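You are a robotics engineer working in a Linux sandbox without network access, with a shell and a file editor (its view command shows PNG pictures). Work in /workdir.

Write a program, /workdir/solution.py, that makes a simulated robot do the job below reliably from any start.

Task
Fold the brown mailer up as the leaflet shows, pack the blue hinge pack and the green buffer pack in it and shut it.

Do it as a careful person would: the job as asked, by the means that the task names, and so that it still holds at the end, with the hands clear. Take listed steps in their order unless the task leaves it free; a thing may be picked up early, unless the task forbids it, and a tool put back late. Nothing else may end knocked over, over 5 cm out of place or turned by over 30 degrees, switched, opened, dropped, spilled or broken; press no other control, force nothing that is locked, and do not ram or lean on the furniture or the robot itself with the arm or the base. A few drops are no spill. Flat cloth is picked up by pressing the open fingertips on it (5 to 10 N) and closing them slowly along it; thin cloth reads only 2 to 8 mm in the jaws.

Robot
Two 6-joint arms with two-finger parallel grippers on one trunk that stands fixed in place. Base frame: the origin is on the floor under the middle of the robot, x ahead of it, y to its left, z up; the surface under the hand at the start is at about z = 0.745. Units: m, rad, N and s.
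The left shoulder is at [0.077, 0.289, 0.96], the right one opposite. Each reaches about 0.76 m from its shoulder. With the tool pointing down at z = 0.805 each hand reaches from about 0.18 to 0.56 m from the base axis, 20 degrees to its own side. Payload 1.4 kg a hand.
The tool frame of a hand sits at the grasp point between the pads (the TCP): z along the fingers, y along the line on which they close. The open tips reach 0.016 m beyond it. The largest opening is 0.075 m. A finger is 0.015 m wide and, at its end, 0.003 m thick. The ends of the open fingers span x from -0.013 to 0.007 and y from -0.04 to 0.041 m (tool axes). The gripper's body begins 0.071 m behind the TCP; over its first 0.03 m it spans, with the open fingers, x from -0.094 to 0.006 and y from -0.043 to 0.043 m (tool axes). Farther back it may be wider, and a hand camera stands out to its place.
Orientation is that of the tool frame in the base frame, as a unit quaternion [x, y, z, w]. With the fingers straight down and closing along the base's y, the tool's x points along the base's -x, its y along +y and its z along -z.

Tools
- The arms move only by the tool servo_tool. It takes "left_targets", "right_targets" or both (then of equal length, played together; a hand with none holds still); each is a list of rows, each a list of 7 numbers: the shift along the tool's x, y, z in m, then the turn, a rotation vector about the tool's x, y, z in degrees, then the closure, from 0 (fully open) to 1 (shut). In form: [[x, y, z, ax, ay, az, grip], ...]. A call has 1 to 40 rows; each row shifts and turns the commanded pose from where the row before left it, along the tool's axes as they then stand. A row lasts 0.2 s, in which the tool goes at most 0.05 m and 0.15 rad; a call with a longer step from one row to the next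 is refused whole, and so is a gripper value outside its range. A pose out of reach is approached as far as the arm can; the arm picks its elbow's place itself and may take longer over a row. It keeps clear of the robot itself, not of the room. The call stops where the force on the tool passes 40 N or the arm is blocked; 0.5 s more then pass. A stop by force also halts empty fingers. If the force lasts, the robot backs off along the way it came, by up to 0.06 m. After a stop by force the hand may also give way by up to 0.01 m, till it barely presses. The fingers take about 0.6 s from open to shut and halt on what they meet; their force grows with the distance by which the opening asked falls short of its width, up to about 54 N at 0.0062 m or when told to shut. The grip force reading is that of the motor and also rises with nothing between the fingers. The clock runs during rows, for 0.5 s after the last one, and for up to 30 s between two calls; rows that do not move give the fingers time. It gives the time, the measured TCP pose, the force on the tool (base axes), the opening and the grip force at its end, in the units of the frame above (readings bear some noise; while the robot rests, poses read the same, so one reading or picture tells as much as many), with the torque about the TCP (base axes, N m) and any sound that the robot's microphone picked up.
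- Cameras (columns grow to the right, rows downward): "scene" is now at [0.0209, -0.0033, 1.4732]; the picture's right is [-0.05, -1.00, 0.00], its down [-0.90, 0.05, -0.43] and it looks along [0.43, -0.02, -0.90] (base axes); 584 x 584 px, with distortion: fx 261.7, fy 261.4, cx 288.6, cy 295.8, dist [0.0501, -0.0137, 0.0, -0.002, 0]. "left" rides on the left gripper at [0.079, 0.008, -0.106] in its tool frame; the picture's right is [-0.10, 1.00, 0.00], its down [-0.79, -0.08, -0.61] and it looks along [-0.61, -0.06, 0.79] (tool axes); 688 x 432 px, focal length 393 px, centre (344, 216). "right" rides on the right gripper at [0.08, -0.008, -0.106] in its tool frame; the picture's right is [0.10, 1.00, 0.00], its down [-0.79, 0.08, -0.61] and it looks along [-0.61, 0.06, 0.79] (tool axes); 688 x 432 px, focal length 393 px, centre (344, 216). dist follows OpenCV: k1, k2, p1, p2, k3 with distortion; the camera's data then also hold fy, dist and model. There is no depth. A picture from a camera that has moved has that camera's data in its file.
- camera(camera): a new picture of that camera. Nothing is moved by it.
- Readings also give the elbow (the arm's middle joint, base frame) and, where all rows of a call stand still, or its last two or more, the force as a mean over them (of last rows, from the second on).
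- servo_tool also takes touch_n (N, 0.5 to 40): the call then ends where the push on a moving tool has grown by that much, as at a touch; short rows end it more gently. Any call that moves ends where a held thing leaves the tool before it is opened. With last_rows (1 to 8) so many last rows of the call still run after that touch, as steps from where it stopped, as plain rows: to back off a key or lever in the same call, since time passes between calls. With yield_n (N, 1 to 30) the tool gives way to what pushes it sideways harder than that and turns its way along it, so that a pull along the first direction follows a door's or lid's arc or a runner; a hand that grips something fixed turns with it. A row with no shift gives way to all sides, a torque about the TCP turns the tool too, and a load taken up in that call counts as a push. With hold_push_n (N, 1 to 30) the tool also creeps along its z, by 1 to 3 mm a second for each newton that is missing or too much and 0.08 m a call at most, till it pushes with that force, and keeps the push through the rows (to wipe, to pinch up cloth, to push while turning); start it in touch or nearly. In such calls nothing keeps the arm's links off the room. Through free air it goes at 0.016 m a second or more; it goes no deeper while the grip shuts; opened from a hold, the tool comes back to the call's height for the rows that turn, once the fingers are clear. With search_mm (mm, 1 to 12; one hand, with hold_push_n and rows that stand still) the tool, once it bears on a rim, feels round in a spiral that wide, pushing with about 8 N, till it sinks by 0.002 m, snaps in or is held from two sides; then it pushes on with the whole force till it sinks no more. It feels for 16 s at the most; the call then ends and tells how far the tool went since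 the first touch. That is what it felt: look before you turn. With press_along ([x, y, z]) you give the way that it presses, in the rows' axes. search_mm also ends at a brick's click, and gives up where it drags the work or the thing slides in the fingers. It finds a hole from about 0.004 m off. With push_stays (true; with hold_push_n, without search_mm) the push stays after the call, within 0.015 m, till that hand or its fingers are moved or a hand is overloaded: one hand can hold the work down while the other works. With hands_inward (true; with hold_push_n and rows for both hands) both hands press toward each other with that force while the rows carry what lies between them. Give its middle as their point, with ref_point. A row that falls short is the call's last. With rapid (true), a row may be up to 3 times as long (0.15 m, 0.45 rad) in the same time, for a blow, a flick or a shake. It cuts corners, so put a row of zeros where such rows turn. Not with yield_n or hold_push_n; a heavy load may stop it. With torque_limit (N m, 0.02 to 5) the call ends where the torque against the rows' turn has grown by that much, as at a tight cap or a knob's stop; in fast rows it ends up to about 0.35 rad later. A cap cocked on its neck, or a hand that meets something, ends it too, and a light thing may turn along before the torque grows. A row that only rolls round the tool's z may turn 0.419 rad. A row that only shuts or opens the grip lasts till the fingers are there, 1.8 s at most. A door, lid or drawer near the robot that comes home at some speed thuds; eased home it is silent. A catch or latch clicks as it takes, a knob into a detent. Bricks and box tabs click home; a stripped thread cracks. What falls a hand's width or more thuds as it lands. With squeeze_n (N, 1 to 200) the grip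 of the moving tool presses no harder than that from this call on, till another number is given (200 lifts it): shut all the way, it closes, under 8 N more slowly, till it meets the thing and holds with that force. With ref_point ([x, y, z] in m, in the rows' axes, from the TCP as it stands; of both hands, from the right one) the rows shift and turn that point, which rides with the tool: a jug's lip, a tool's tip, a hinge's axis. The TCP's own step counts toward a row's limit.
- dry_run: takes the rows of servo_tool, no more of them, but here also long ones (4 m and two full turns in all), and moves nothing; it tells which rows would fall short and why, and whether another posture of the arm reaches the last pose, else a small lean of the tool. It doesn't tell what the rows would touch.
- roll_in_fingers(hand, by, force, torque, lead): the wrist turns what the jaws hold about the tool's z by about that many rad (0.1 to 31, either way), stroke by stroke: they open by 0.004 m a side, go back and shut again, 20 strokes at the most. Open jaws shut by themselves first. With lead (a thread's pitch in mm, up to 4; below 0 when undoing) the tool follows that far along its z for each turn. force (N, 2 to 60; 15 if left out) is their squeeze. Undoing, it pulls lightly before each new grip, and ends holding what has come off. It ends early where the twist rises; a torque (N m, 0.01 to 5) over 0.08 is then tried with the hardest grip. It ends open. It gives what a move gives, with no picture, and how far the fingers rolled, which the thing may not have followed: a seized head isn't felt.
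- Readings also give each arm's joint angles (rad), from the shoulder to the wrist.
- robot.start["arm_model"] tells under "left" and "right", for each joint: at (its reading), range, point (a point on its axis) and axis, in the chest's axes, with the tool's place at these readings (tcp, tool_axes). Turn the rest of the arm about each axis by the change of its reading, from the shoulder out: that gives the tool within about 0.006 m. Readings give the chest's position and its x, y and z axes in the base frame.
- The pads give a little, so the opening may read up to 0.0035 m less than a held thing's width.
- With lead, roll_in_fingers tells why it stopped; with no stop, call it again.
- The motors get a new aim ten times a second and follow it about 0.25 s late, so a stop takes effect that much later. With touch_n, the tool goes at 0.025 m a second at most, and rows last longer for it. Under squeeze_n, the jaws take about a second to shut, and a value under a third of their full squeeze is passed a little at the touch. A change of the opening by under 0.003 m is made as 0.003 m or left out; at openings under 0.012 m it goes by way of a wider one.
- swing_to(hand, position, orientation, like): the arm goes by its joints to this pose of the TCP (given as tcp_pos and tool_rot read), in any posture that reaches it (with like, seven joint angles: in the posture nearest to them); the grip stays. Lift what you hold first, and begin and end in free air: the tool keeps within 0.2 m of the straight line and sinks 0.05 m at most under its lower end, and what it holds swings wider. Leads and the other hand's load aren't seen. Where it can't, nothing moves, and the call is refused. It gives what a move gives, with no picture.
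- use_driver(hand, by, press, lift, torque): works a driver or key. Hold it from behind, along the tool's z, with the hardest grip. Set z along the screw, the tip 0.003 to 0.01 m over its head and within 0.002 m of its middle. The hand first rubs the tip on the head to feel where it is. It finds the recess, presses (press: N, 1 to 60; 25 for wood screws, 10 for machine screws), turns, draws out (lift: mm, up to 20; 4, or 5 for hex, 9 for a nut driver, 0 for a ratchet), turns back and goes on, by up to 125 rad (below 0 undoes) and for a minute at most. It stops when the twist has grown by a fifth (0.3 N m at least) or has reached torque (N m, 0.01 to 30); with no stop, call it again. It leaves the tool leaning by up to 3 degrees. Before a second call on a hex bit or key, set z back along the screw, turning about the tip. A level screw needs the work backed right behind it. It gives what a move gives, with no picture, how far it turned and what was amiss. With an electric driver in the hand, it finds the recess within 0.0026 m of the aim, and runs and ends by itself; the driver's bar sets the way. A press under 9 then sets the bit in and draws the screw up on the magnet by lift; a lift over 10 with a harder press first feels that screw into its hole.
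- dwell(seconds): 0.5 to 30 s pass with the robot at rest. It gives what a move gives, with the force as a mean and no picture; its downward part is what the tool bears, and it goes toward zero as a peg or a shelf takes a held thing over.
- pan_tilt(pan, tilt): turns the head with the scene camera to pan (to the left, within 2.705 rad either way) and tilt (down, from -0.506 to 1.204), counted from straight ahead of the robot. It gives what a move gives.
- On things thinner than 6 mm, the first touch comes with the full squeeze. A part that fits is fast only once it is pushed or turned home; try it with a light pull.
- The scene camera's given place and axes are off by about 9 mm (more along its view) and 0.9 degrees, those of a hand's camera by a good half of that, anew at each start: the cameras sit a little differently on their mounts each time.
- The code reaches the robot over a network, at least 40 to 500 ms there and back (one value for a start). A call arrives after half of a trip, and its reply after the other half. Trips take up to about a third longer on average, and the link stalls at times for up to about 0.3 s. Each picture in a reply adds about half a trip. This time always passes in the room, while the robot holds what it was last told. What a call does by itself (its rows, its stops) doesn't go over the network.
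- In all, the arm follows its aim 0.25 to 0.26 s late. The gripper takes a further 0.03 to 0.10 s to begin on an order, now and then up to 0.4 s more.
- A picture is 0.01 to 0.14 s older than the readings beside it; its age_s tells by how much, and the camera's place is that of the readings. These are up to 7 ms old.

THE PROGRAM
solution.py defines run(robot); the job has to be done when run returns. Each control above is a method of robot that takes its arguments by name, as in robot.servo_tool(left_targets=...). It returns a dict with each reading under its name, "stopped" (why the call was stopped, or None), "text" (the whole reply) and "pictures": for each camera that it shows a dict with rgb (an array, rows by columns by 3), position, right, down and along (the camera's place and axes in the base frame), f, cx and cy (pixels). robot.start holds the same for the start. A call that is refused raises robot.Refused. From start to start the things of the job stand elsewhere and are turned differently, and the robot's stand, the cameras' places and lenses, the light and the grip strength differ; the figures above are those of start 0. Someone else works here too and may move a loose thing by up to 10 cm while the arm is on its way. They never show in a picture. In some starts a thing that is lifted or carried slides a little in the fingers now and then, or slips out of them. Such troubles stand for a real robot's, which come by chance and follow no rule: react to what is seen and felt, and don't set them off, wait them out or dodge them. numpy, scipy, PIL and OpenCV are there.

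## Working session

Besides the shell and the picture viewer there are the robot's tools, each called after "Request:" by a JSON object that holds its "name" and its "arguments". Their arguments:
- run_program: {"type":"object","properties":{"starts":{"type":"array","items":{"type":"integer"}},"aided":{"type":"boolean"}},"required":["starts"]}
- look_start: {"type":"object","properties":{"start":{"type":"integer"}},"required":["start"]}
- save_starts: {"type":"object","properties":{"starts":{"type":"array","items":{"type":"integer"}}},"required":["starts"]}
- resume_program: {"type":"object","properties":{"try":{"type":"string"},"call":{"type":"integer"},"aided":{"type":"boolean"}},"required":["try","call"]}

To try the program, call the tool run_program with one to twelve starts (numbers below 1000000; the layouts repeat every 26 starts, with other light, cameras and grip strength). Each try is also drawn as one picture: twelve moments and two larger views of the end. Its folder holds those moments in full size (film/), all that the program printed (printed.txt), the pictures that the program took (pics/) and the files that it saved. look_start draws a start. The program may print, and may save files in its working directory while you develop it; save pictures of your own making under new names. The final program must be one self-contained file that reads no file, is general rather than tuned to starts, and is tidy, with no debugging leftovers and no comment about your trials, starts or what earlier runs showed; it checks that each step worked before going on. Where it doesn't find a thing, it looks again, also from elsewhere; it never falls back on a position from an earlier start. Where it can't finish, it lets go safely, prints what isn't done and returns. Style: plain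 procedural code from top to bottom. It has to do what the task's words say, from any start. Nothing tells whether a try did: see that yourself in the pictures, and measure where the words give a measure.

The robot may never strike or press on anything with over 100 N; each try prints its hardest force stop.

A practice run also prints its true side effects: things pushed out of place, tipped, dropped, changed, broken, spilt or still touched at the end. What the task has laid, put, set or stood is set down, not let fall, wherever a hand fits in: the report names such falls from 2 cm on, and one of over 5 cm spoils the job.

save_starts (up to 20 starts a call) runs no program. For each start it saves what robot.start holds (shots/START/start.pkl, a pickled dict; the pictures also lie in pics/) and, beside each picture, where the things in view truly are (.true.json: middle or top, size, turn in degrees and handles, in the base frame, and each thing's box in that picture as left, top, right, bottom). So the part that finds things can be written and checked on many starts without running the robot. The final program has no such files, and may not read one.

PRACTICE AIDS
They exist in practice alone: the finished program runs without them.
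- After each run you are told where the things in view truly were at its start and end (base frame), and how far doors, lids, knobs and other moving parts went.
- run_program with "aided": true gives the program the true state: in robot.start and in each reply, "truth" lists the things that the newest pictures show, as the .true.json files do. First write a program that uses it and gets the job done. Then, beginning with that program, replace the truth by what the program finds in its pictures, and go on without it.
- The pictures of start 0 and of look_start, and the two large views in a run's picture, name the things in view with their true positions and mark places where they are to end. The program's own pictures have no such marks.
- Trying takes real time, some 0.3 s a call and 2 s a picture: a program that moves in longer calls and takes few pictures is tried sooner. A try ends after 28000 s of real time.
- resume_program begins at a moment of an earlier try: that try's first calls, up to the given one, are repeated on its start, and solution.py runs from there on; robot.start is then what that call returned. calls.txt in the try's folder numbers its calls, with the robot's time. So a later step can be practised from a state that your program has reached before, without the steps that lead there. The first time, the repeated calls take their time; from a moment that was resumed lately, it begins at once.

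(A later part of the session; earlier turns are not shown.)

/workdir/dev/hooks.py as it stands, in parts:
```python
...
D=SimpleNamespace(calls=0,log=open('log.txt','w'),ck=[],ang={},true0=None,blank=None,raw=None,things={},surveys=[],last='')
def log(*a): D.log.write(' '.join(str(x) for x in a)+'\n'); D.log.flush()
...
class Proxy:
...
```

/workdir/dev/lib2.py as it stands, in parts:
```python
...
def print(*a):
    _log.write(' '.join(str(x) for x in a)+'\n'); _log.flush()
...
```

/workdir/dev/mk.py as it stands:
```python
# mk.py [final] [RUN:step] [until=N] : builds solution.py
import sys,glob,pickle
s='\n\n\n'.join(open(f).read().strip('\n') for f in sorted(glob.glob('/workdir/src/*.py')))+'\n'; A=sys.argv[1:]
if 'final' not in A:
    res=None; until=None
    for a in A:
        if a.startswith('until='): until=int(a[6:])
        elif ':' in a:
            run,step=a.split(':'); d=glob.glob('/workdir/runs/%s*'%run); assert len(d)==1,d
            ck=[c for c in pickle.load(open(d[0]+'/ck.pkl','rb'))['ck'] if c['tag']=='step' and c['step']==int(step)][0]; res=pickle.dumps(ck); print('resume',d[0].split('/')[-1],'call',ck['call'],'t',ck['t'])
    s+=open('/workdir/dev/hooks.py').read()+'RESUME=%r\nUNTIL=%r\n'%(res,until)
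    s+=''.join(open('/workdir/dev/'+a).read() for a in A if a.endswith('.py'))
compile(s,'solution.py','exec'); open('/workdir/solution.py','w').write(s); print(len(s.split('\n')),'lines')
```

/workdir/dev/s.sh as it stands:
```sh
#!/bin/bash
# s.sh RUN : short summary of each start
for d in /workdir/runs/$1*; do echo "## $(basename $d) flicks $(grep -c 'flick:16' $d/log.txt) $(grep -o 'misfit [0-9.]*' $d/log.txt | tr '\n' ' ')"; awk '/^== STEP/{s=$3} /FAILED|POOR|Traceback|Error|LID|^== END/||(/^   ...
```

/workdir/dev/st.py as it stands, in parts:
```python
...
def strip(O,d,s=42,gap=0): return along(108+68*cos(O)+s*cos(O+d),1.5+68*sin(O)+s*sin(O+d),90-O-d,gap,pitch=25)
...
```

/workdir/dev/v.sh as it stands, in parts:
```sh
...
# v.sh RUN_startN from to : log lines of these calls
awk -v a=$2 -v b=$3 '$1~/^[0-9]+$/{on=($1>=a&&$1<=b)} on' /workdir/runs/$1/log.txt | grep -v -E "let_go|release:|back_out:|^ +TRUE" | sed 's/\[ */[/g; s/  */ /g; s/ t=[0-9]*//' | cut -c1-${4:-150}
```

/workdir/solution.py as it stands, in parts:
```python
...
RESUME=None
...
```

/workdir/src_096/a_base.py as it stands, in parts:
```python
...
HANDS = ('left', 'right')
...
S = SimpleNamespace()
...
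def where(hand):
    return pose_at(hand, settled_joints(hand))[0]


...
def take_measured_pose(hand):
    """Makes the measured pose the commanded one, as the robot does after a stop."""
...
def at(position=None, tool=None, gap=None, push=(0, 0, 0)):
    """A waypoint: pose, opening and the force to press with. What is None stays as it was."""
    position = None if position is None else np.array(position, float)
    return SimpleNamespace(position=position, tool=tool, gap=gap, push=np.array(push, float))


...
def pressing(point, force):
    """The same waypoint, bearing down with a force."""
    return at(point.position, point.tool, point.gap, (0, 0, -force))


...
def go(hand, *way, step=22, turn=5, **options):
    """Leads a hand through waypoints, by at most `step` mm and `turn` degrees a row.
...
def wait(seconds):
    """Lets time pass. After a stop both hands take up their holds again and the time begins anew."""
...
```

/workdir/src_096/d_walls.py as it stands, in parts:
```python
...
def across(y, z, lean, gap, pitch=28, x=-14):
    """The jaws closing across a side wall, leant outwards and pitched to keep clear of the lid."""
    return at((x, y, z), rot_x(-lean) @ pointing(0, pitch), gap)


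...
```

```bash
cd /workdir; cp final_097.py solution.py; dev/s.sh 098 | grep -v -E "LID|END" | cut -c1-140 | uniq -f2; awk '/STEP 5/{on=1} on' runs/098_start157/log.txt | grep -v -E "^ +TRUE" | sed 's/\[ */[/g; s/  */ /g; s/ t=[0-9]*//' | cut -c1-150 | head -62
```

```text
## 098_start150 flicks 3 misfit 1.05 
## 098_start151 flicks 3 misfit 0.97 
  [5]   ! 195 stopped in row 13 (right hand): the held thing left the tool; the commanded pose is now the measured one []
## 098_start152 flicks 3 misfit 1.19 
## 098_start153 flicks 4 misfit 1.00 
## 098_start154 flicks 5 misfit 1.37 
## 098_start155 flicks 4 misfit 1.03 
  [5]   ! 202 stopped in row 18 (right hand): the held thing left the tool; the commanded pose is now the measured one []
  [5]   ! 205 stopped in row 1 (right hand): the held thing left the tool; the commanded pose is now the measured one []
  [5]   ! 206 stopped (right hand): the held thing left the tool; the commanded pose is now the measured one []
## 098_start156 flicks 3 misfit 0.97 
## 098_start157 flicks 2 misfit 1.11 
  [5]   ! 197 stopped in row 13 (left hand): the held thing left the tool; the commanded pose is now the measured one []
  [5]   POOR FIT q=0.16 miss=4188 extra=335
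  [5]   POOR FIT q=0.09 miss=2445 extra=552
  [5]   POOR FIT q=0.16 miss=4015 extra=326
  [5]   POOR FIT q=0.10 miss=2498 extra=535
  [5]   POOR FIT q=0.15 miss=4160 extra=331
  [5]   POOR FIT q=0.09 miss=2484 extra=523
  [5]   POOR FIT q=0.15 miss=4180 extra=323
  [5]   POOR FIT q=0.09 miss=2524 extra=538
  [5]   POOR FIT q=0.16 miss=4108 extra=335
  [5]   POOR FIT q=0.10 miss=2518 extra=454
  [5]   POOR FIT q=0.15 miss=4154 extra=322
  [5]   POOR FIT q=0.08 miss=2529 extra=481
  [5]   POOR FIT q=0.17 miss=4201 extra=337
  [5]   POOR FIT q=0.09 miss=2526 extra=487
## 098_start158 flicks 4 misfit 1.07 
  [5]   ! 213 stopped in row 13 (left hand): the held thing left the tool; the commanded pose is now the measured one []
  [5]   ! 216 stopped in row 1 (left hand): the held thing left the tool; the commanded pose is now the measured one []
  [5]   ! 219 stopped in row 1 (left hand): the held thing left the tool; the commanded pose is now the measured one []
## 098_start159 flicks 3 misfit 1.15 
  [6]   ! 278 stopped in row 3 (left hand): the held thing left the tool; the commanded pose is now the measured one []
## 098_start160 flicks 3 misfit 0.98 
  [8]   ! 310 stopped in row 4 (left hand): the held thing left the tool; the commanded pose is now the measured one []
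  [8] 314 FAILED the blue hinge pack is not in the jaws
## 098_start161 flicks 3 misfit 1.03 
== STEP 5 fold_side_wall first call 164
165 SURVEY survey_side:4 at 408 -19 1.0 moved 0 -0 q=0.91 miss=0 extra=0 F=79 B=71 Lid=1 lfe=70 lbe=70 lO=-0 lT=0 lI=1 rfe=70 rbe=72 
166 r bear_on:2 [-2 41 14] e [-2 -1 0] 0 F [0 1 1] op 54 | box [0 0 0] 0 
167 r bear_on:3 [-2 45 4] e [-2 3 1] 1 F [-1 0 17] op 54 | box [0 0 0] 0 
168 l flick:11 [-3 238 16] e [-3 0 -1] 0 F [0 -1 0] op 30 | box [0 0 0] 0 
169 l flick:12 [-3 239 3] e [-3 1 -3] 0 F [-2 0 4] op 29 | box [0 0 0] 0 
170 l flick:14 [-2 232 3] e [-2 23 -1] 5 F [2 6 4] op 30 | box [0 0 0] 0 
172 l flick:16 [0 220 51] e [0 25 -3] 5 F [0 4 1] op 30 | box [0 0 0] 0 lI=13 lO=6 lT=14
174 l flick:21 [0 201 64] e [0 23 -2] 5 F [0 4 3] op 30 | box [0 0 0] 0 lI=18 lO=0 lT=39
175 wait 2 | box [0 0 0] 0 
176 l flick:23 [0 261 81] e [0 2 1] 0 F [0 0 -1] op 30 | box [0 0 0] 0 lI=6 lT=18
177 l lift_strip:4 [-14 205 28] e [0 0 -1] 0 F [1 2 -2] op 60 | box [0 0 0] 0 
178 l lift_strip:6 [-14 205 27] e [0 1 -1] 1 F [0 2 0] op 2 | box [0 0 0] 0 lO=7 lT=21
179 l lift_strip:11 [-12 126 102] e [2 7 -8] 2 F [-1 3 -5] op 2 | box [0 1 1] 0 F=73 lI=4 lO=73 lT=15 lbe=83 lfe=84
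180 wait 5 | box [0 1 1] 0 
181 l lift_strip:13 [-14 184 73] e [0 -2 -5] 1 F [2 -6 -5] op 2 | box [0 2 1] 0 lI=2 lO=41 lT=9 lbe=72 lfe=70
182 l lift_strip:14 [-15 188 73] e [-1 2 -5] 1 F [0 -1 -1] op 30 | box [0 2 0] 0 lI=4 lO=39 lT=14
183 l lift_strip:15 [-15 269 86] e [-1 -1 -4] 0 F [1 0 0] op 0 | box [0 2 0] 0 
184 l stand_up_strip:2 [-14 204 45] e [0 0 2] 0 F [1 0 -1] op 0 | box [0 2 0] 0 
185 l stand_up_strip:4 [-11 92 67] e [3 1 5] 1 F [-1 2 1] op 59 | box [0 2 0] 0 lI=18 lO=95 lT=43 lbe=107 lfe=107
186 r lift_off:3 [-1 51 136] e [0 -2 2] 1 F [0 0 -2] op 54 | box [1 -1 0] 0 lI=16 lbe=105 lfe=105
189 r clamp_ears:2 [-1 92 98] e [-1 0 -2] 1 F [-1 0 0] op 74 | box [2 -4 0] 0 lfe=103
190 r clamp_ears:3 [-1 93 72] e [-1 1 -1] 1 F [0 -2 8] op 74 | box [2 -4 0] 0 
191 r clamp_ears:4 [0 100 54] e [0 8 -14] 4 F [-4 -2 23] op 24 | box [2 -5 1] 0 F=92 lO=90 lT=48 lW=-3 lbe=90 lfe=90 rbe=69 rfe=64
192 l crease_strip:1 [-6 84 54] e [8 -6 12] 3 F [-3 3 4] op 48 | box [2 -5 0] 0 F=89 lI=38 lT=66
193 wait 10 | box [2 -5 0] 0 lT=68
194 r unclamp_ears:2 [0 201 172] e [0 1 2] 0 F [-2 0 -2] op 24 | box [2 -5 0] 0 B=91 F=84 rbe=63
 ! 197 stopped in row 13 (left hand): the held thing left the tool; the commanded pose is now the measured one []
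201 l roll_in_strip:3 [-5 92 23] e [9 -11 9] 3 F [-2 -1 5] op 10 | box [2 -12 1] 0 B=85 lI=110 lW=-1
202 l roll_in_strip:7 [-6 93 23] e [8 -10 9] 3 F [0 0 6] op 8 | box [2 -12 4] 0 lI=112
204 l roll_in_strip:9 [-13 107 29] e [1 2 1] 0 F [0 -1 -1] op 8 | box [-7 2 4] 0 
205 l roll_in_strip:10 [-12 106 29] e [2 1 1] 0 F [0 -1 -1] op 9 | box [-7 3 4] 0 
206 l roll_in_strip:11 [-27 106 15] e [-13 2 0] 3 F [-1 -1 24] op 9 | box [-10 4 1] -1 
207 wait 2 | box [-10 4 1] -1 lI=110 lT=71
208 l roll_in_strip:13 [-18 104 24] e [9 -3 9] 2 F [2 0 1] op 9 | box [-12 1 1] -1 
209 l roll_in_strip:16 [-15 105 23] e [-1 1 -1] 0 F [-2 0 0] op 16 | box [-10 4 1] -2 lI=104 lT=69
210 l roll_in_strip:7 [-15 105 23] e [-1 1 -1] 0 F [0 0 0] op 8 | box [-8 1 1] -1 lI=112
212 l roll_in_strip:9 [-14 105 27] e [0 0 -1] 0 F [-1 0 -2] op 8 | box [-8 1 4] -1 
213 l roll_in_strip:10 [-14 104 28] e [0 0 0] 0 F [1 -2 -2] op 9 | box [-8 1 4] -1 
214 l roll_in_strip:11 [-29 106 15] e [-15 1 -1] 3 F [-1 -1 24] op 9 | box [-12 4 1] 0 
215 wait 2 | box [-12 4 1] 0 lI=110 lT=71
216 l roll_in_strip:13 [-20 104 24] e [8 -1 10] 1 F [1 0 0] op 9 | box [-14 1 1] -1 
217 l roll_in_strip:16 [-15 105 22] e [-1 1 -2] 0 F [-1 0 0] op 16 | box [-11 4 1] -2 lI=104 lT=69
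218 l roll_in_strip:7 [-15 105 23] e [-1 1 -1] 1 F [0 1 0] op 8 | box [-8 1 1] 0 lI=112
220 l roll_in_strip:9 [-16 107 26] e [-2 2 -2] 1 F [0 -1 -3] op 8 | box [-10 3 2] 0 
221 l roll_in_strip:10 [-16 106 26] e [-2 2 -2] 1 F [1 -1 -1] op 9 | box [-10 3 3] 0 
222 l roll_in_strip:11 [-29 107 14] e [-15 2 -1] 3 F [-2 -3 24] op 9 | box [-14 5 1] -1 
223 wait 2 | box [-14 5 1] -1 lI=109 lT=71
224 l roll_in_strip:13 [-21 106 23] e [8 0 9] 2 F [1 -1 2] op 9 | box [-14 4 2] -1 
225 l roll_in_strip:16 [-16 107 22] e [-2 2 -2] 0 F [-1 1 0] op 16 | box [-11 5 1] -1 lI=105 lT=68
226 l roll_in_strip:17 [-14 104 24] e [0 0 0] 0 F [-1 0 1] op 24 | box [-11 7 1] -2 lI=98 lT=66
227 l lift_off:3 [-25 104 122] e [0 0 -2] 1 F [0 -1 -1] op 24 | box [-33 14 74] -1 TILT 29 B=83
 POOR FIT q=0.16 miss=4188 extra=335
 POOR FIT q=0.09 miss=2445 extra=552
232 l release:6 [-110 422 183] e [0 0 -1] 0 F [-1 -1 -1] op 74 | box [-108 68 65] 5 TILT 76 F=82 lI=66 lO=52 lT=42 lW=1 lbe=78 lfe=81
233 l release:7 [-110 422 183] e [0 0 -1] 0 F [-2 -1 0] op 74 | box [-108 68 65] 5 TILT 76 
234 r release:6 [-125 379 182] e [1 0 -1] 0 F [0 0 1] op 74 | box [-108 68 65] 5 TILT 76 
235 r release:7 [-125 379 182] e [0 0 -2] 0 F [1 0 0] op 74 | box [-108 68 65] 5 TILT 76 
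 POOR FIT q=0.16 miss=4015 extra=326
 POOR FIT q=0.10 miss=2498 extra=535
238 l release:6 [-111 422 180] e [-1 0 -3] 1 F [-1 -1 0] op 74 | box [-108 68 65] 5 TILT 76 
239 l release:7 [-111 422 180] e [-1 0 -3] 1 F [0 1 1] op 74 | box [-108 68 65] 5 TILT 76 
```

```bash
cd /workdir; cat > dev/roll.py <<'E'
# state of the side wall being rolled, at some moments
import glob,re,sys
for pat in sys.argv[1:]:
  for d in sorted(glob.glob('/workdir/runs/%s*'%pat)):
    try: L=open(d+'/log.txt').read().split('\n')
    except OSError: continue
    ang={}; out=[]; n=0
    for l in L:
        if 'TRUE' in l or '|' in l:
            for k,v in re.findall(r'(\w+)=(-?\d+)',l.split('|')[-1]): ang[k]=int(v)
        if l.startswith('== STEP 5'): on=True
        if l.startswith('== STEP 6'): break
        m=re.match(r'\d+ t=\d+ (\w) (crease_strip:1|roll_in_strip:3|roll_in_strip:7|roll_in_strip:11|clamp_ears:4) (\[.*?\]) e (\[.*?\])',l)
        if 'left the tool' in l: out.append('STOP')
        if m:
            h=m[1] if m[2][:2]!='cl' else 'lr'[m[1]=='l']; e=' '.join(m[4].strip('[]').split())
            if m[2]=='roll_in_strip:7': continue
            if m[2][:2]=='cl': out.append('clamp z%s'%m[3].strip('[]').split()[2]); continue
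            out.append('| e %s T%d I%d F%d B%d'%(e,ang[h+'T'],ang[h+'I'],ang['F'],ang['B']))
    print(d[-3:],' '.join(out)[:175])
E
python3 dev/roll.py 098 095
```

```text
150 clamp z53 | e 8 -5 13 T67 I36 F90 B73 | e 11 -12 12 T70 I109 F84 B86 | e -8 5 1 T80 I100 F84 B86
151 clamp z55 | e 10 -4 12 T66 I41 F89 B72 STOP | e 5 -7 4 T69 I110 F85 B87 | e -13 6 -2 T77 I103 F85 B87
152 clamp z55 | e 5 -4 15 T67 I33 F92 B71 | e 10 -19 15 T86 I80 F86 B87 | e -8 1 -14 T78 I103 F86 B87 | e -8 5 3 T80 I101 F86 B85
153 clamp z53 | e 6 -4 11 T66 I43 F87 B72 | e 7 -10 10 T69 I108 F84 B87 | e -9 1 1 T79 I102 F84 B87
154 clamp z55 | e 7 -4 14 T66 I36 F89 B72 | e 10 -18 14 T84 I84 F87 B86 | e 0 -1 9 T81 I99 F87 B86
155 clamp z57 | e 9 -6 15 T66 I34 F90 B71 STOP STOP STOP | e 9 -11 12 T69 I108 F86 B86 | e -5 3 4 T81 I100 F86 B86
156 clamp z56 | e 8 -6 17 T68 I28 F92 B70 | e 9 -13 11 T70 I106 F86 B87 | e -5 0 2 T80 I100 F86 B87
157 clamp z54 | e 8 -6 12 T66 I38 F89 B71 STOP | e 9 -11 9 T68 I110 F84 B85 | e -13 2 0 T68 I112 F84 B85 | e -15 1 -1 T69 I112 F84 B85 | e -15 2 -1 T69 I112 F84 B85
158 clamp z56 | e 8 0 8 T67 I58 F87 B72 STOP STOP STOP | e 9 -9 11 T70 I110 F84 B85 | e -7 3 2 T77 I103 F84 B85
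159 clamp z56 | e 5 -4 11 T68 I38 F92 B71 | e 9 -18 11 T86 I81 F86 B87 | e -6 1 -5 T69 I110 F86 B87 | e -8 7 2 T81 I99 F86 B87
160 clamp z57 | e 5 -7 16 T70 I27 F92 B73 | e 10 -21 15 T89 I76 F86 B86 | e -6 -4 5 T76 I98 F86 B86 | e -8 3 3 T81 I100 F86 B86
161 clamp z56 | e 5 -3 10 T66 I42 F92 B72 | e 9 -16 13 T77 I93 F86 B86 | e -4 1 7 T69 I110 F86 B86
132 clamp z57 | e 7 -6 16 T70 I29 F92 B70 | e 10 -17 13 T77 I93 F86 B86 | e -7 0 4 T80 I100 F86 B86
133 clamp z55 | e 11 -6 18 T69 I25 F92 B73 | e 12 -18 11 T88 I77 F86 B87 | e -7 2 -12 T72 I107 F86 B87 | e -6 6 1 T82 I99 F86 B87
134 clamp z56 | e 8 -8 18 T68 I28 F92 B72 | e 9 -19 15 T87 I80 F86 B87 | e -11 3 -12 T76 I103 F86 B87 | e -7 5 3 T80 I100 F86 B85
135 clamp z58 | e 9 -9 19 T70 I22 F92 B72 | e 12 -18 15 T86 I81 F85 B85 | e -3 1 -11 T81 I101 F85 B85
136 clamp z54 | e 6 -7 17 T69 I28 F92 B72 | e 9 -20 14 T86 I81 F86 B88 | e -3 -2 7 T72 I100 F86 B88 | e -2 3 6 T77 I103 F86 B86
137 clamp z53 | e 7 -11 18 T70 I23 F92 B71 | e 10 -19 12 T88 I77 F86 B87 | e -8 -2 1 T70 I107 F86 B87 | e -12 5 1 T80 I100 F86 B85
138 clamp z56 | e 8 -3 13 T68 I36 F92 B72 | e 9 -14 13 T78 I91 F85 B85 | e -3 3 7 T70 I110 F85 B85 | e -8 6 2 T80 I100 F85 B85
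139 clamp z54 | e 9 -6 15 T70 I31 F92 B71 | e 11 -19 14 T91 I73 F86 B86 | e -9 -3 2 T69 I109 F86 B86 | e -9 -1 2 T75 I106 F86 B86
140 clamp z53 | e 6 -4 15 T68 I31 F92 B71 | e 11 -17 12 T86 I81 F86 B87 | e -7 -1 -12 T73 I107 F86 B87 | e -8 5 2 T81 I100 F86 B87
141 clamp z57 | e 7 -8 19 T70 I24 F92 B70 | e 11 -13 13 T70 I107 F86 B86 | e -5 -1 2 T81 I100 F86 B86
142 clamp z56 | e 7 -6 18 T67 I29 F92 B72 | e 9 -20 15 T84 I83 F86 B86 | e -5 0 7 T67 I113 F86 B86 | e -6 2 5 T80 I100 F86 B86
143 clamp z57 | e 6 -4 13 T66 I39 F87 B71 | e 8 -18 13 T79 I91 F87 B87 | e -5 0 5 T76 I104 F87 B87
```

```bash
cd /workdir; cat > dev/x7.py <<'E'
def run(robot):
    r=Proxy(robot); ck=pickle.loads(RESUME); s,d=pickle.loads(ck['state']); vars(S).update(s); vars(D).update(d); D.calls=0; S.robot=r; S.reply=r.start
    hand=S.lead
    for h in HANDS: take_measured_pose(h)
    S.arm[hand].gap=10
    S.heard=''
    for lean,sq,forces in TRIES:
        log('TRY',lean,sq)
        go(hand, at(gap=0), squeeze_n=200)
        wait(1)
        go(hand, across(104.5, 28, 0, 0), step=4, turn=2)
        go(hand, at(gap=0), squeeze_n=sq)
        go(hand, *(pressing(across(104.5, 22 - force / 3, lean, 0), force) for force in forces), step=4)
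        wait(2)
        go(hand, at(where(hand)), step=4)
        if 'click' in S.heard:
            break
        go(hand, at(gap=16), across(104.5, 24, 0, 16), step=4)
    print([l[:150] for l in open('log.txt').read().split('\n') if 'run:12' in l or 'wait' in l or 'TRY' in l or '!' in l])
TRIES=[(0,18,(8,16,20)),(7,18,(8,16,20)),(7,18,(8,16,20)),(0,26,(8,18,28))]
E
python3 dev/mk.py 098_start157:5 x7.py; sed -n 199,203p runs/098_start157/calls.txt
```

```text
resume 098_start157 call 164 t 423.8
1780 lines
199 525.4 s swing_to
200 526.2 s servo_tool
201 527.4 s servo_tool
202 528.4 s servo_tool
203 530.0 s dwell
```

Request:
{"name": "resume_program", "arguments": {"try": "098_start157", "call": 201, "aided": true}}

```text
start 157: the program ran to its end; ended at 580 s after 35 calls; force stops 0; side effects: spares mailer left side is still touched; spares mailer left inner is still touched; picture: runs/099_start157/film.png
truly, at the start (base frame, m): brown mailer middle [0.425, -0.025, 0.746], turned -90.0 degrees; blue hinge pack middle [0.486, 0.331, 0.755], turned 13.0 degrees; brown mailer inside top [0.429, -0.025, 0.748], turned -90.0 degrees; green buffer pack middle [0.475, -0.371, 0.754], turned -74.0 degrees; brown mailer left front ear middle [0.326, 0.11, 0.746], turned to -0.0 degrees (shut 90.0, open 0.0); brown mailer right front ear middle [0.326, -0.16, 0.746], turned to -0.0 degrees (shut 90.0, open 0.0); brown mailer left outer wall middle [0.425, 0.117, 0.746], turned to 0.0 degrees (shut 90.0, open 0.0); brown mailer left wall top middle [0.425, 0.155, 0.746], turned to 0.0 degrees (shut 90.0, open 0.0); brown mailer front wall middle [0.325, -0.025, 0.746], turned to 0.0 degrees (shut 90.0, open 0.0); brown mailer left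 inner wall middle [0.425, 0.192, 0.746], turned to 0.0 degrees (shut 90.0, open 0.0); brown mailer right outer wall middle [0.425, -0.167, 0.746], turned to 0.0 degrees (shut 90.0, open 0.0); brown mailer right wall top middle [0.425, -0.205, 0.746], turned to 0.0 degrees (shut 90.0, open 0.0); brown mailer right inner wall middle [0.425, -0.242, 0.746], turned to 0.0 degrees (shut 90.0, open 0.0); brown mailer left back ear middle [0.524, 0.11, 0.746], turned to 0.0 degrees (shut 90.0, open 0.0); brown mailer right back ear middle [0.524, -0.16, 0.746], turned to 0.0 degrees (shut 90.0, open 0.0); brown mailer back wall middle [0.526, -0.025, 0.746], turned to -0.0 degrees (shut 90.0, open 0.0)
truly, at the end (base frame, m): brown mailer middle [0.397, -0.031, 0.746], turned -94.0 degrees; blue hinge pack middle [0.486, 0.331, 0.755], turned 13.0 degrees; brown mailer inside top [0.401, -0.032, 0.748], turned -94.0 degrees; green buffer pack middle [0.475, -0.371, 0.754], turned -74.0 degrees; brown mailer left inner wall middle [0.405, 0.067, 0.784], turned to 105.1 degrees (shut 90.0, open 0.0); brown mailer left outer wall middle [0.405, 0.077, 0.781], turned to 89.5 degrees (shut 90.0, open 0.0); brown mailer left front ear middle [0.365, 0.077, 0.782], turned to 89.5 degrees (shut 90.0, open 0.0); brown mailer left wall top middle [0.405, 0.074, 0.816], turned to 67.9 degrees (shut 90.0, open 0.0); brown mailer left back ear middle [0.445, 0.07, 0.782], turned to 89.5 degrees (shut 90.0, open 0.0); brown mailer front wall middle [0.327, -0.026, 0.78], turned to 83.7 degrees (shut 90.0, open 0.0); brown mailer back wall middle [0.467, -0.037, 0.78], turned to 83.7 degrees (shut 90.0, open 0.0); brown mailer left lid wing middle [0.489, 0.084, 0.88], turned to -1.4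 degrees (shut 90.0, open 0.0); brown mailer lid middle [0.478, -0.038, 0.879], turned to -0.4 degrees (shut 90.0, open 0.0); brown mailer right front ear middle [0.344, -0.146, 0.782], turned to 63.2 degrees (shut 90.0, open 0.0); brown mailer right back ear middle [0.431, -0.153, 0.782], turned to 63.3 degrees (shut 90.0, open 0.0); brown mailer tuck flap middle [0.489, -0.039, 0.973], turned to 0.0 degrees (shut 90.0, open 0.0)
truly, parts that move: brown mailer left front ear turns from 90 (shut) to 0 (open) degrees: -0 at the start, -2.4 to 125.2 on the way, 89.5 at the end; brown mailer right front ear turns from 90 (shut) to 0 (open) degrees: -0 at the start, -2.4 to 123 on the way, 63.2 at the end; brown mailer left outer wall turns from 90 (shut) to 0 (open) degrees: 0 at the start, 0 to 95.1 on the way, 89.5 at the end; brown mailer left wall top turns from 90 (shut) to 0 (open) degrees: 0 at the start, -0.2 to 72.8 on the way, 67.9 at the end; brown mailer front wall turns from 90 (shut) to 0 (open) degrees: 0 at the start, 0 to 136.3 on the way, 83.7 at the end; brown mailer left inner wall turns from 90 (shut) to 0 (open) degrees: 0 at the start, 0 to 113.4 on the way, 105.1 at the end; brown mailer right outer wall turns from 90 (shut) to 0 (open) degrees: 0 at the start, 0 to 1.5 on the way, 0.3 at the end; brown mailer right wall top turns from 90 (shut) to 0 (open) degrees: 0 at the start, 0 to 0.5 on the way, 0.5 at the end
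['TRY 0 18', '7 t=536 l run:12 [-27 106  15] e [-13   2   0] 3 F [ 0  0 23] op 9  | box [-10   4   1] 0 ', '8   wait 2 | box [-10   4   1] 0 lI=110 lT=70', 'TRY 7 18', '15 t=548 l run:12 [-29 107  12] e [-15   3  -3] 3 F [-2  0 24] op 9  | box [-11   3  11] -1 TILT 6 ', '16   wait 2 | box [-11   3  11] -1 TILT 6 lI=108 lT=72', 'TRY 7 18', '23 t=560 l run:12 [-29 108  12] e [-15   4  -3] 3 F [-1 -1 24] op 9  | box [-13   4  13] -1 TILT 7 ', '24   wait 2 | box [-13   4  13] -1 TILT 7 lI=109 lT=71', 'TRY 0 26', '  ! 31  ["left hand out of reach, approached as far as the arm can: row 9 (row 9: the arm would meet the robot\'s body; short by 0.013 m and 0.052 rad)', '32 t=574 l run:12 [-22 106  20] e [10 -1 12] 2 F [-3  3  8] op 9 SHORT 19 | box [-13   4   0] -1 lI=109', '33   wait 2 | box [-13   4   0] -1 ']
```

```bash
cd /workdir && cp final_097.py solution.py && wc -l src/*.py final_097.py && cat src/a_base.py
```

```text
   404 src/a_base.py
   386 src/b_see.py
    63 src/c_packs_see.py
   417 src/d_walls.py
   150 src/e_packs.py
   232 src/f_lid.py
  1655 final_097.py
  3307 total
"""Folds the brown mailer, packs the hinge pack and the buffer pack in it and shuts it.

Lengths are in mm, forces in N and angles in degrees; only joint angles are in rad. A hand's
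position is the middle between its fingertips, in the mailer's frame: x from the middle of its floor
towards the lid, y to the left, z up from the table. All poses are written for the left hand and are
mirrored for the right one.
"""
import re
from contextlib import suppress
from types import SimpleNamespace

import cv2
import numpy as np
from scipy.optimize import least_squares
from scipy.spatial.transform import Rotation

HANDS = ('left', 'right')
SIDE = {'left': 1, 'right': -1}
OTHER = {'left': 'right', 'right': 'left'}
TABLE = 745.0       # height of the table
TIP = 16.0          # how far the fingertips reach beyond the TCP
OPEN = 75.0         # widest opening of the jaws
TRUNK = 180.0       # no part of a hand may come nearer to the robot than this x
DOWN = np.diag([-1.0, 1.0, -1.0])

# The six joints that move, and how they follow their commands.
JOINTS = [0, 1, 3, 4, 5, 6]
MID_POSTURE = np.array([0.7, 0.9, 1.5, 0.8, 1.5, 0.3])
LAG = np.radians([0.36, 0.75, 0.48, 0.35, 0.37, 0.33])
SAG = np.radians([0, 0.1, 0.03, 0, 0, 0])
PLAY = np.radians([0.15, 0, 0, 0, 0, 0])
STIFFNESS = np.array([80, 80, 80, 10, 10, 10]) * 1000.0     # N mm / rad

# Width, length and height of each pack, and the colour channel that stands out in it.
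PACKS = {'blue hinge pack': ((55, 95, 21), 2), 'green buffer pack': ((50, 75, 19), 1)}

# What is known at present: the robot, its last reply, the arms, the mailer and the scene camera.
S = SimpleNamespace()


# ---------------------------------------------------------------------------------------- geometry

def vec(*values):
    return np.array(values, float)


def sin(angle):
    return np.sin(np.radians(angle))


def cos(angle):
    return np.cos(np.radians(angle))


def rotation(vector):
    """The matrix of a rotation vector."""
    return cv2.Rodrigues(np.radians(np.asarray(vector, float)))[0]


def rotation_vector(matrix):
    return np.degrees(Rotation.from_matrix(matrix).as_rotvec())


def rot_x(angle):
    return rotation([angle, 0, 0])


def rot_y(angle):
    return rotation([0, angle, 0])


def rot_z(angle):
    return rotation([0, 0, angle])


def pointing(azimuth, lean, turn=0):
    """Tool axes: fingers down, turned about the vertical, then leant to point towards an azimuth."""
    return rot_z(azimuth) @ rot_y(-lean) @ rot_z(turn - azimuth) @ DOWN


def require(condition, trouble):
    if not condition:
        raise RuntimeError(trouble)


# --------------------------------------------------------------------------------------- the blank

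def blank_panels():
    """For each panel of the flat blank: its parent, a point and the axis of its crease, its outline."""
    def both_sides(half):
        return half + [(x, -y) for x, y in half[::-1]]

    tuck = [(263, 93), (303, 93), (315, 89), (322, 81), (324, 72)]
    ear = [(70, 105), (70, 161), (74, 165), (117, 165), (130, 142), (132, 105)]
    wing = [(136, 97), (146, 122), (160, 136), (175, 146), (187, 152), (200, 155), (238, 155),
            (256, 99), (256, 97)]
    panels = {
        'floor': (None, (0, 0), (0, 0), both_sides([(-66.5, 108), (66.5, 108)])),
        'front': ('floor', (-66.5, 0), (0, 1), both_sides([(-134, 105), (-66.5, 105)])),
        'back': ('floor', (66.5, 0), (0, -1), both_sides([(66.5, 105), (135, 105)])),
        'lid': ('back', (135, 0), (0, -1), both_sides([(135, 97), (263, 97)])),
        'tuck': ('lid', (263, 0), (0, -1), both_sides(tuck)),
    }
    for side, sign in SIDE.items():
        for name, parent, outline in (
                ('front ear', 'front', [(-x, y) for x, y in ear]),
                ('back ear', 'back', ear),
                ('outer', 'floor', [(-68, 108), (-68, 176), (68, 176), (68, 108)]),
                ('top', f'{side} outer', [(-64, 176), (-64, 183), (64, 183), (64, 176)]),
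                ('inner', f'{side} top', [(-64, 183), (-61.5, 248), (61.5, 248), (64, 183)]),
                ('wing', 'lid', wing)):
            panels[f'{side} {name}'] = (parent, (0, sign * outline[0][1]), (sign, 0),
                                        [(x, sign * y) for x, y in outline])
    return panels


def sample_outlines(panels):
    """The panels' sides as half planes, and points along them with their panel and outward normal."""
    sides, samples = [], []
    for index, (_, _, _, outline) in enumerate(panels.values()):
        corners = np.array(outline, float)
        runs = np.roll(corners, -1, axis=0) - corners
        lengths = np.linalg.norm(runs, axis=1)
        normals = runs[:, ::-1] * [1, -1] / lengths[:, None]
        normals *= np.sign(np.sum(normals * (corners - corners.mean(0)), axis=1))[:, None]
        sides.append((normals, np.sum(normals * corners, axis=1)))
        for corner, run, count, normal in zip(corners, runs, (lengths / 5).astype(int), normals):
            samples += [(index, *(corner + run * (k + 0.5) / count), 0, *normal, 0) for k in range(count)]
    samples = np.array(samples)
    return sides, samples[:, 0].astype(int), samples[:, 1:4], samples[:, 4:7]


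PANELS = blank_panels()
PANEL_SIDES, EDGE_PANEL, EDGE_POINT, EDGE_NORMAL = sample_outlines(PANELS)


def flat_blank(x, y, z, yaw):
    """A mailer's state: its place on the table and the angle of each crease."""
    return dict(dict.fromkeys(PANELS, 0.0), x=x, y=y, z=z, yaw=yaw)


def frame_of(box):
    return rot_z(box['yaw']), vec(box['x'], box['y'], box['z'])


def panel_frames(box):
    """The rotations and shifts that take the flat panels to their places in the base frame."""
    axes, origin = frame_of(box)
    frames = {None: (axes, origin + [0, 0, 1.5])}
    for name, (parent, point, axis, _) in PANELS.items():
        axes, origin = frames[parent]
        fold, point = rotation(vec(*axis, 0) * box[name]), vec(*point, 0)
        frames[name] = (axes @ fold, axes @ (point - fold @ point) + origin)
    return np.array([frames[n][0] for n in PANELS]), np.array([frames[n][1] for n in PANELS])


def note_shift(hand, x, y=0, yaw=0):
    """Takes note that a hand has moved the mailer by this much."""
    shift = rot_z(S.box['yaw']) @ vec(x, SIDE[hand] * y, 0)
    S.box['x'] += shift[0]
    S.box['y'] += shift[1]
    S.box['yaw'] += SIDE[hand] * yaw


# ---------------------------------------------------------------------------------------- the arms

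def set_up(robot):
    S.robot, S.reply, S.heard = robot, robot.start, ''
    S.box = flat_blank(380, 20, TABLE, 0)
    S.scene, S.tones = None, {}
    S.arm = {}
    for hand in HANDS:
        model = {key: np.array(value) for key, value in robot.start['arm_model'][hand].items()
                 if key in ('axis', 'point', 'at', 'range', 'tcp', 'tool_axes')}
        axes = model['axis'][JOINTS]
        S.arm[hand] = SimpleNamespace(
            axes=axes / np.linalg.norm(axes, axis=1)[:, None], points=model['point'][JOINTS] * 1000,
            home=model['at'][JOINTS], limits=model['range'][JOINTS] + [0.03, -0.03],
            tcp=model['tcp'] * 1000, tool=Rotation.from_matrix(model['tool_axes'].T).as_matrix(),
            chest=np.array(robot.start['chest position']) * 1000, errors=np.zeros(18), mount=None,
            gap=min(OPEN, opening(hand)))
        take_measured_pose(hand)


def forward(hand, joints):
    """Position, axes and Jacobian of a hand in the base frame."""
    arm = S.arm[hand]
    axes, origin, points, directions = np.eye(3), arm.chest, [], []
    for axis, point, change in zip(arm.axes, arm.points, joints - arm.home):
        points.append(axes @ point + origin)
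        directions.append(axes @ axis)
        turn = rotation(axis * np.degrees(change))
        axes, origin = axes @ turn, axes @ (point - turn @ point) + origin
    tool = axes @ arm.tool
    position = axes @ arm.tcp + origin + TIP * tool[:, 2]
    return position, tool, np.hstack([np.cross(directions, position - np.array(points)), directions]).T


def joint_errors(errors, joints):
    """What the joints truly have beyond their readings: an offset and a slope for each."""
    return np.radians(errors[:6] + errors[6:12] * (joints - MID_POSTURE))


def pose_at(hand, joints):
    """A hand's true pose at these readings, in its (mirrored) mailer's frame."""
    position, tool, _ = forward(hand, joints + joint_errors(S.arm[hand].errors, joints))
    axes, origin = frame_of(S.box)
    mirror = np.diag([1, SIDE[hand], 1])
    return mirror @ axes.T @ (position - origin), mirror @ axes.T @ tool @ mirror


def joints_for(hand, position, tool, joints):
    """The readings, near the given ones, at which a hand comes nearest to a pose."""
    arm = S.arm[hand]
    axes, origin = frame_of(S.box)
    mirror = np.diag([1, SIDE[hand], 1])
    position, tool = origin + axes @ mirror @ position, axes @ mirror @ tool @ mirror
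    low, high = arm.limits.T
    joints = np.clip(joints, low, high)
    for _ in range(40):
        at, at_axes, jacobian = forward(hand, joints + joint_errors(arm.errors, joints))
        miss = np.r_[position - at, 40 * np.radians(rotation_vector(tool @ at_axes.T))]
        jacobian[3:] *= 40
        for _ in range(3):
            step = np.linalg.solve(jacobian.T @ jacobian + 20 * np.eye(6), jacobian.T @ miss)
            jacobian[:, ((joints <= low) & (step < 0)) | ((joints >= high) & (step > 0))] = 0
        size = np.abs(step).max()
        joints = np.clip(joints + step * 0.2 / max(size, 0.2), low, high)
        if size < 1e-4:
            break
    return joints


def read_joints(hand):
    return np.array(S.reply[f'{hand}_joint angles'])[JOINTS]


def settled_joints(hand):
    """The readings less the play that the last movement has taken up."""
    return read_joints(hand) - PLAY * S.arm[hand].way


def opening(hand):
    return S.reply[f'{hand}_opening'] * 1000


def where(hand):
    return pose_at(hand, settled_joints(hand))[0]


def anchor(hand):
    """Tells the robot the commanded pose outright; rows are relative, so their errors would add up."""
    position, tool = S.arm[hand].command
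    with suppress(S.robot.Refused):
        S.reply = S.robot.swing_to(hand=hand, position=((position - TIP * tool[:, 2]) / 1000).tolist(),
                                   orientation=Rotation.from_matrix(tool).as_quat().tolist(),
                                   like=list(S.reply[f'{hand}_joint angles']))


def take_measured_pose(hand):
    """Makes the measured pose the commanded one, as the robot does after a stop."""
    arm = S.arm[hand]
    arm.joints = arm.pressed = read_joints(hand)
    arm.way, arm.push = np.zeros(6), np.zeros(3)
    arm.command = forward(hand, arm.joints)[:2]
    anchor(hand)


def at(position=None, tool=None, gap=None, push=(0, 0, 0)):
    """A waypoint: pose, opening and the force to press with. What is None stays as it was."""
    position = None if position is None else np.array(position, float)
    return SimpleNamespace(position=position, tool=tool, gap=gap, push=np.array(push, float))


def moved(point, x=0, y=0, z=0):
    return at(point.position + [x, y, z], point.tool, point.gap, point.push)


def pressing(point, force):
    """The same waypoint, bearing down with a force."""
    return at(point.position, point.tool, point.gap, (0, 0, -force))


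def eased(point):
    """The same waypoint, pressing a little less."""
    return at(point.position, point.tool, point.gap, 0.8 * point.push)


def aim(hand):
    """The waypoint that a hand was last sent to."""
    arm = S.arm[hand]
    return at(*pose_at(hand, arm.joints), arm.gap, arm.push)


def rows_to(hand, joints, gap, push, stretch):
    """Rows that bring a hand to rest at these joints, allowing for its friction and softness."""
    arm = S.arm[hand]
    force = frame_of(S.box)[0] @ (push * [1, SIDE[hand], 1])
    pressed = joints + forward(hand, joints)[2][:3].T @ force / STIFFNESS
    arm.way = np.clip(arm.way + (pressed - arm.pressed) / np.radians(0.15), -1, 1)
    (start, start_axes), (end, end_axes, _) = arm.command, forward(hand, pressed + LAG * arm.way - SAG)
    shift = (end - TIP * end_axes[:, 2]) - (start - TIP * start_axes[:, 2])
    turn = rotation_vector(start_axes.T @ end_axes)
    count = 1 + int(max(np.linalg.norm(shift) / 49, np.linalg.norm(turn) / 8.4) / stretch)
    arm.joints, arm.pressed, arm.gap, arm.push, arm.command = joints, pressed, gap, push, (end, end_axes)
    return [np.r_[(start_axes @ rotation(turn * k / count)).T @ shift / count / 1000, turn / count,
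                  np.clip(1 - gap / OPEN, 0, 1)].tolist() for k in range(count)]


def plan(hand, way, step, turn, stretch=1):
    """The rows for straight moves through waypoints, and the waypoint that each row leads to."""
    arm, rows, legs = S.arm[hand], [], []
    for leg, end in enumerate(way):
        start = aim(hand)
        shift, twist = end.position - start.position, rotation_vector(start.tool.T @ end.tool)
        count = 1 + int(0.999 * max(np.linalg.norm(shift) / step, np.linalg.norm(twist) / turn,
                                    np.linalg.norm(end.push - start.push) / 4))
        for share in np.arange(1, count + 1) / count:
            joints = joints_for(hand, start.position + shift * share, start.tool @ rotation(twist * share),
                                arm.joints)
            # A nearly straight arm swings far for a small step, and would swerve if it were hurried.
            swing = np.degrees(np.abs(joints - arm.joints)[:3].max())
            for left in range(1 + int(swing / max(2, step / 4)), 0, -1):
                rows += rows_to(hand, arm.joints + (joints - arm.joints) / left,
                                start.gap + (end.gap - start.gap) * share,
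                                start.push + (end.push - start.push) * share, stretch)
        legs += [leg] * (len(rows) - len(legs))
    return rows, legs


def note_reply(reply):
    S.reply = reply
    S.heard += ' '.join(re.findall(r'heard: (.*)', reply['text']))


def play(hand, rows, **options):
    """Sends rows to the robot; returns the index of the row that was stopped, or None."""
    for first in range(0, len(rows), 40):
        note_reply(S.robot.servo_tool(**{f'{hand}_targets': rows[first:first + 40]}, **options))
        if S.reply['stopped']:
            row = re.search(r'row (\d+)', S.reply['stopped'])
            return min(first + (int(row[1]) if row else 1), len(rows)) - 1
    if 'out of reach' in S.reply['text']:
        take_measured_pose(hand)
    return None


def go(hand, *way, step=22, turn=5, **options):
    """Leads a hand through waypoints, by at most `step` mm and `turn` degrees a row.

    A stop relaxes both arms, so the other hand then takes up its hold again before this one goes on,
    pressing a little less.
    """
    last, filled = aim(hand), []
    for point in way:
        given = {key: value for key, value in vars(point).items() if value is not None}
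        last = at(**{**vars(last), **given})
        filled.append(last)
    for _ in range(3):
        rows, legs = plan(hand, filled, step, turn, 3 if options.get('rapid') else 1)
        stopped = play(hand, rows, **options)
        if stopped is None:
            return
        filled = [eased(each) for each in filled[legs[stopped]:]]
        other = OTHER[hand]
        hold = aim(other)
        for each in HANDS:
            take_measured_pose(each)
        if play(other, plan(other, [hold], 4, 2)[0]) is not None:
            for each in HANDS:
                take_measured_pose(each)
    raise RuntimeError(f'the {hand} hand is blocked')


def wait(seconds):
    """Lets time pass. After a stop both hands take up their holds again and the time begins anew."""
    for _ in range(3):
        note_reply(S.robot.dwell(seconds=seconds))
        if not S.reply['stopped']:
            return
        holds = [eased(aim(hand)) for hand in HANDS]
        for hand in HANDS:
            take_measured_pose(hand)
        for hand, hold in zip(HANDS, holds):
            go(hand, hold, step=4, turn=2)
    raise RuntimeError('a hand is overloaded')


def park(hand):
    """Takes a hand out to its own side, clear of the mailer and of the scene camera's view of it."""
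    axes, origin = frame_of(S.box)
    mirror = np.diag([1, SIDE[hand], 1])
    place = mirror @ axes.T @ (vec(290, SIDE[hand] * 400, 930) - origin)
    if np.linalg.norm(place - aim(hand).position) > 3:
        go(hand, at(place, mirror @ axes.T @ DOWN @ mirror, OPEN))
        anchor(hand)


def pinch(hand):
    """Shuts the jaws; tells whether there is card between them."""
    go(hand, at(gap=0))
    return opening(hand) > 1
```

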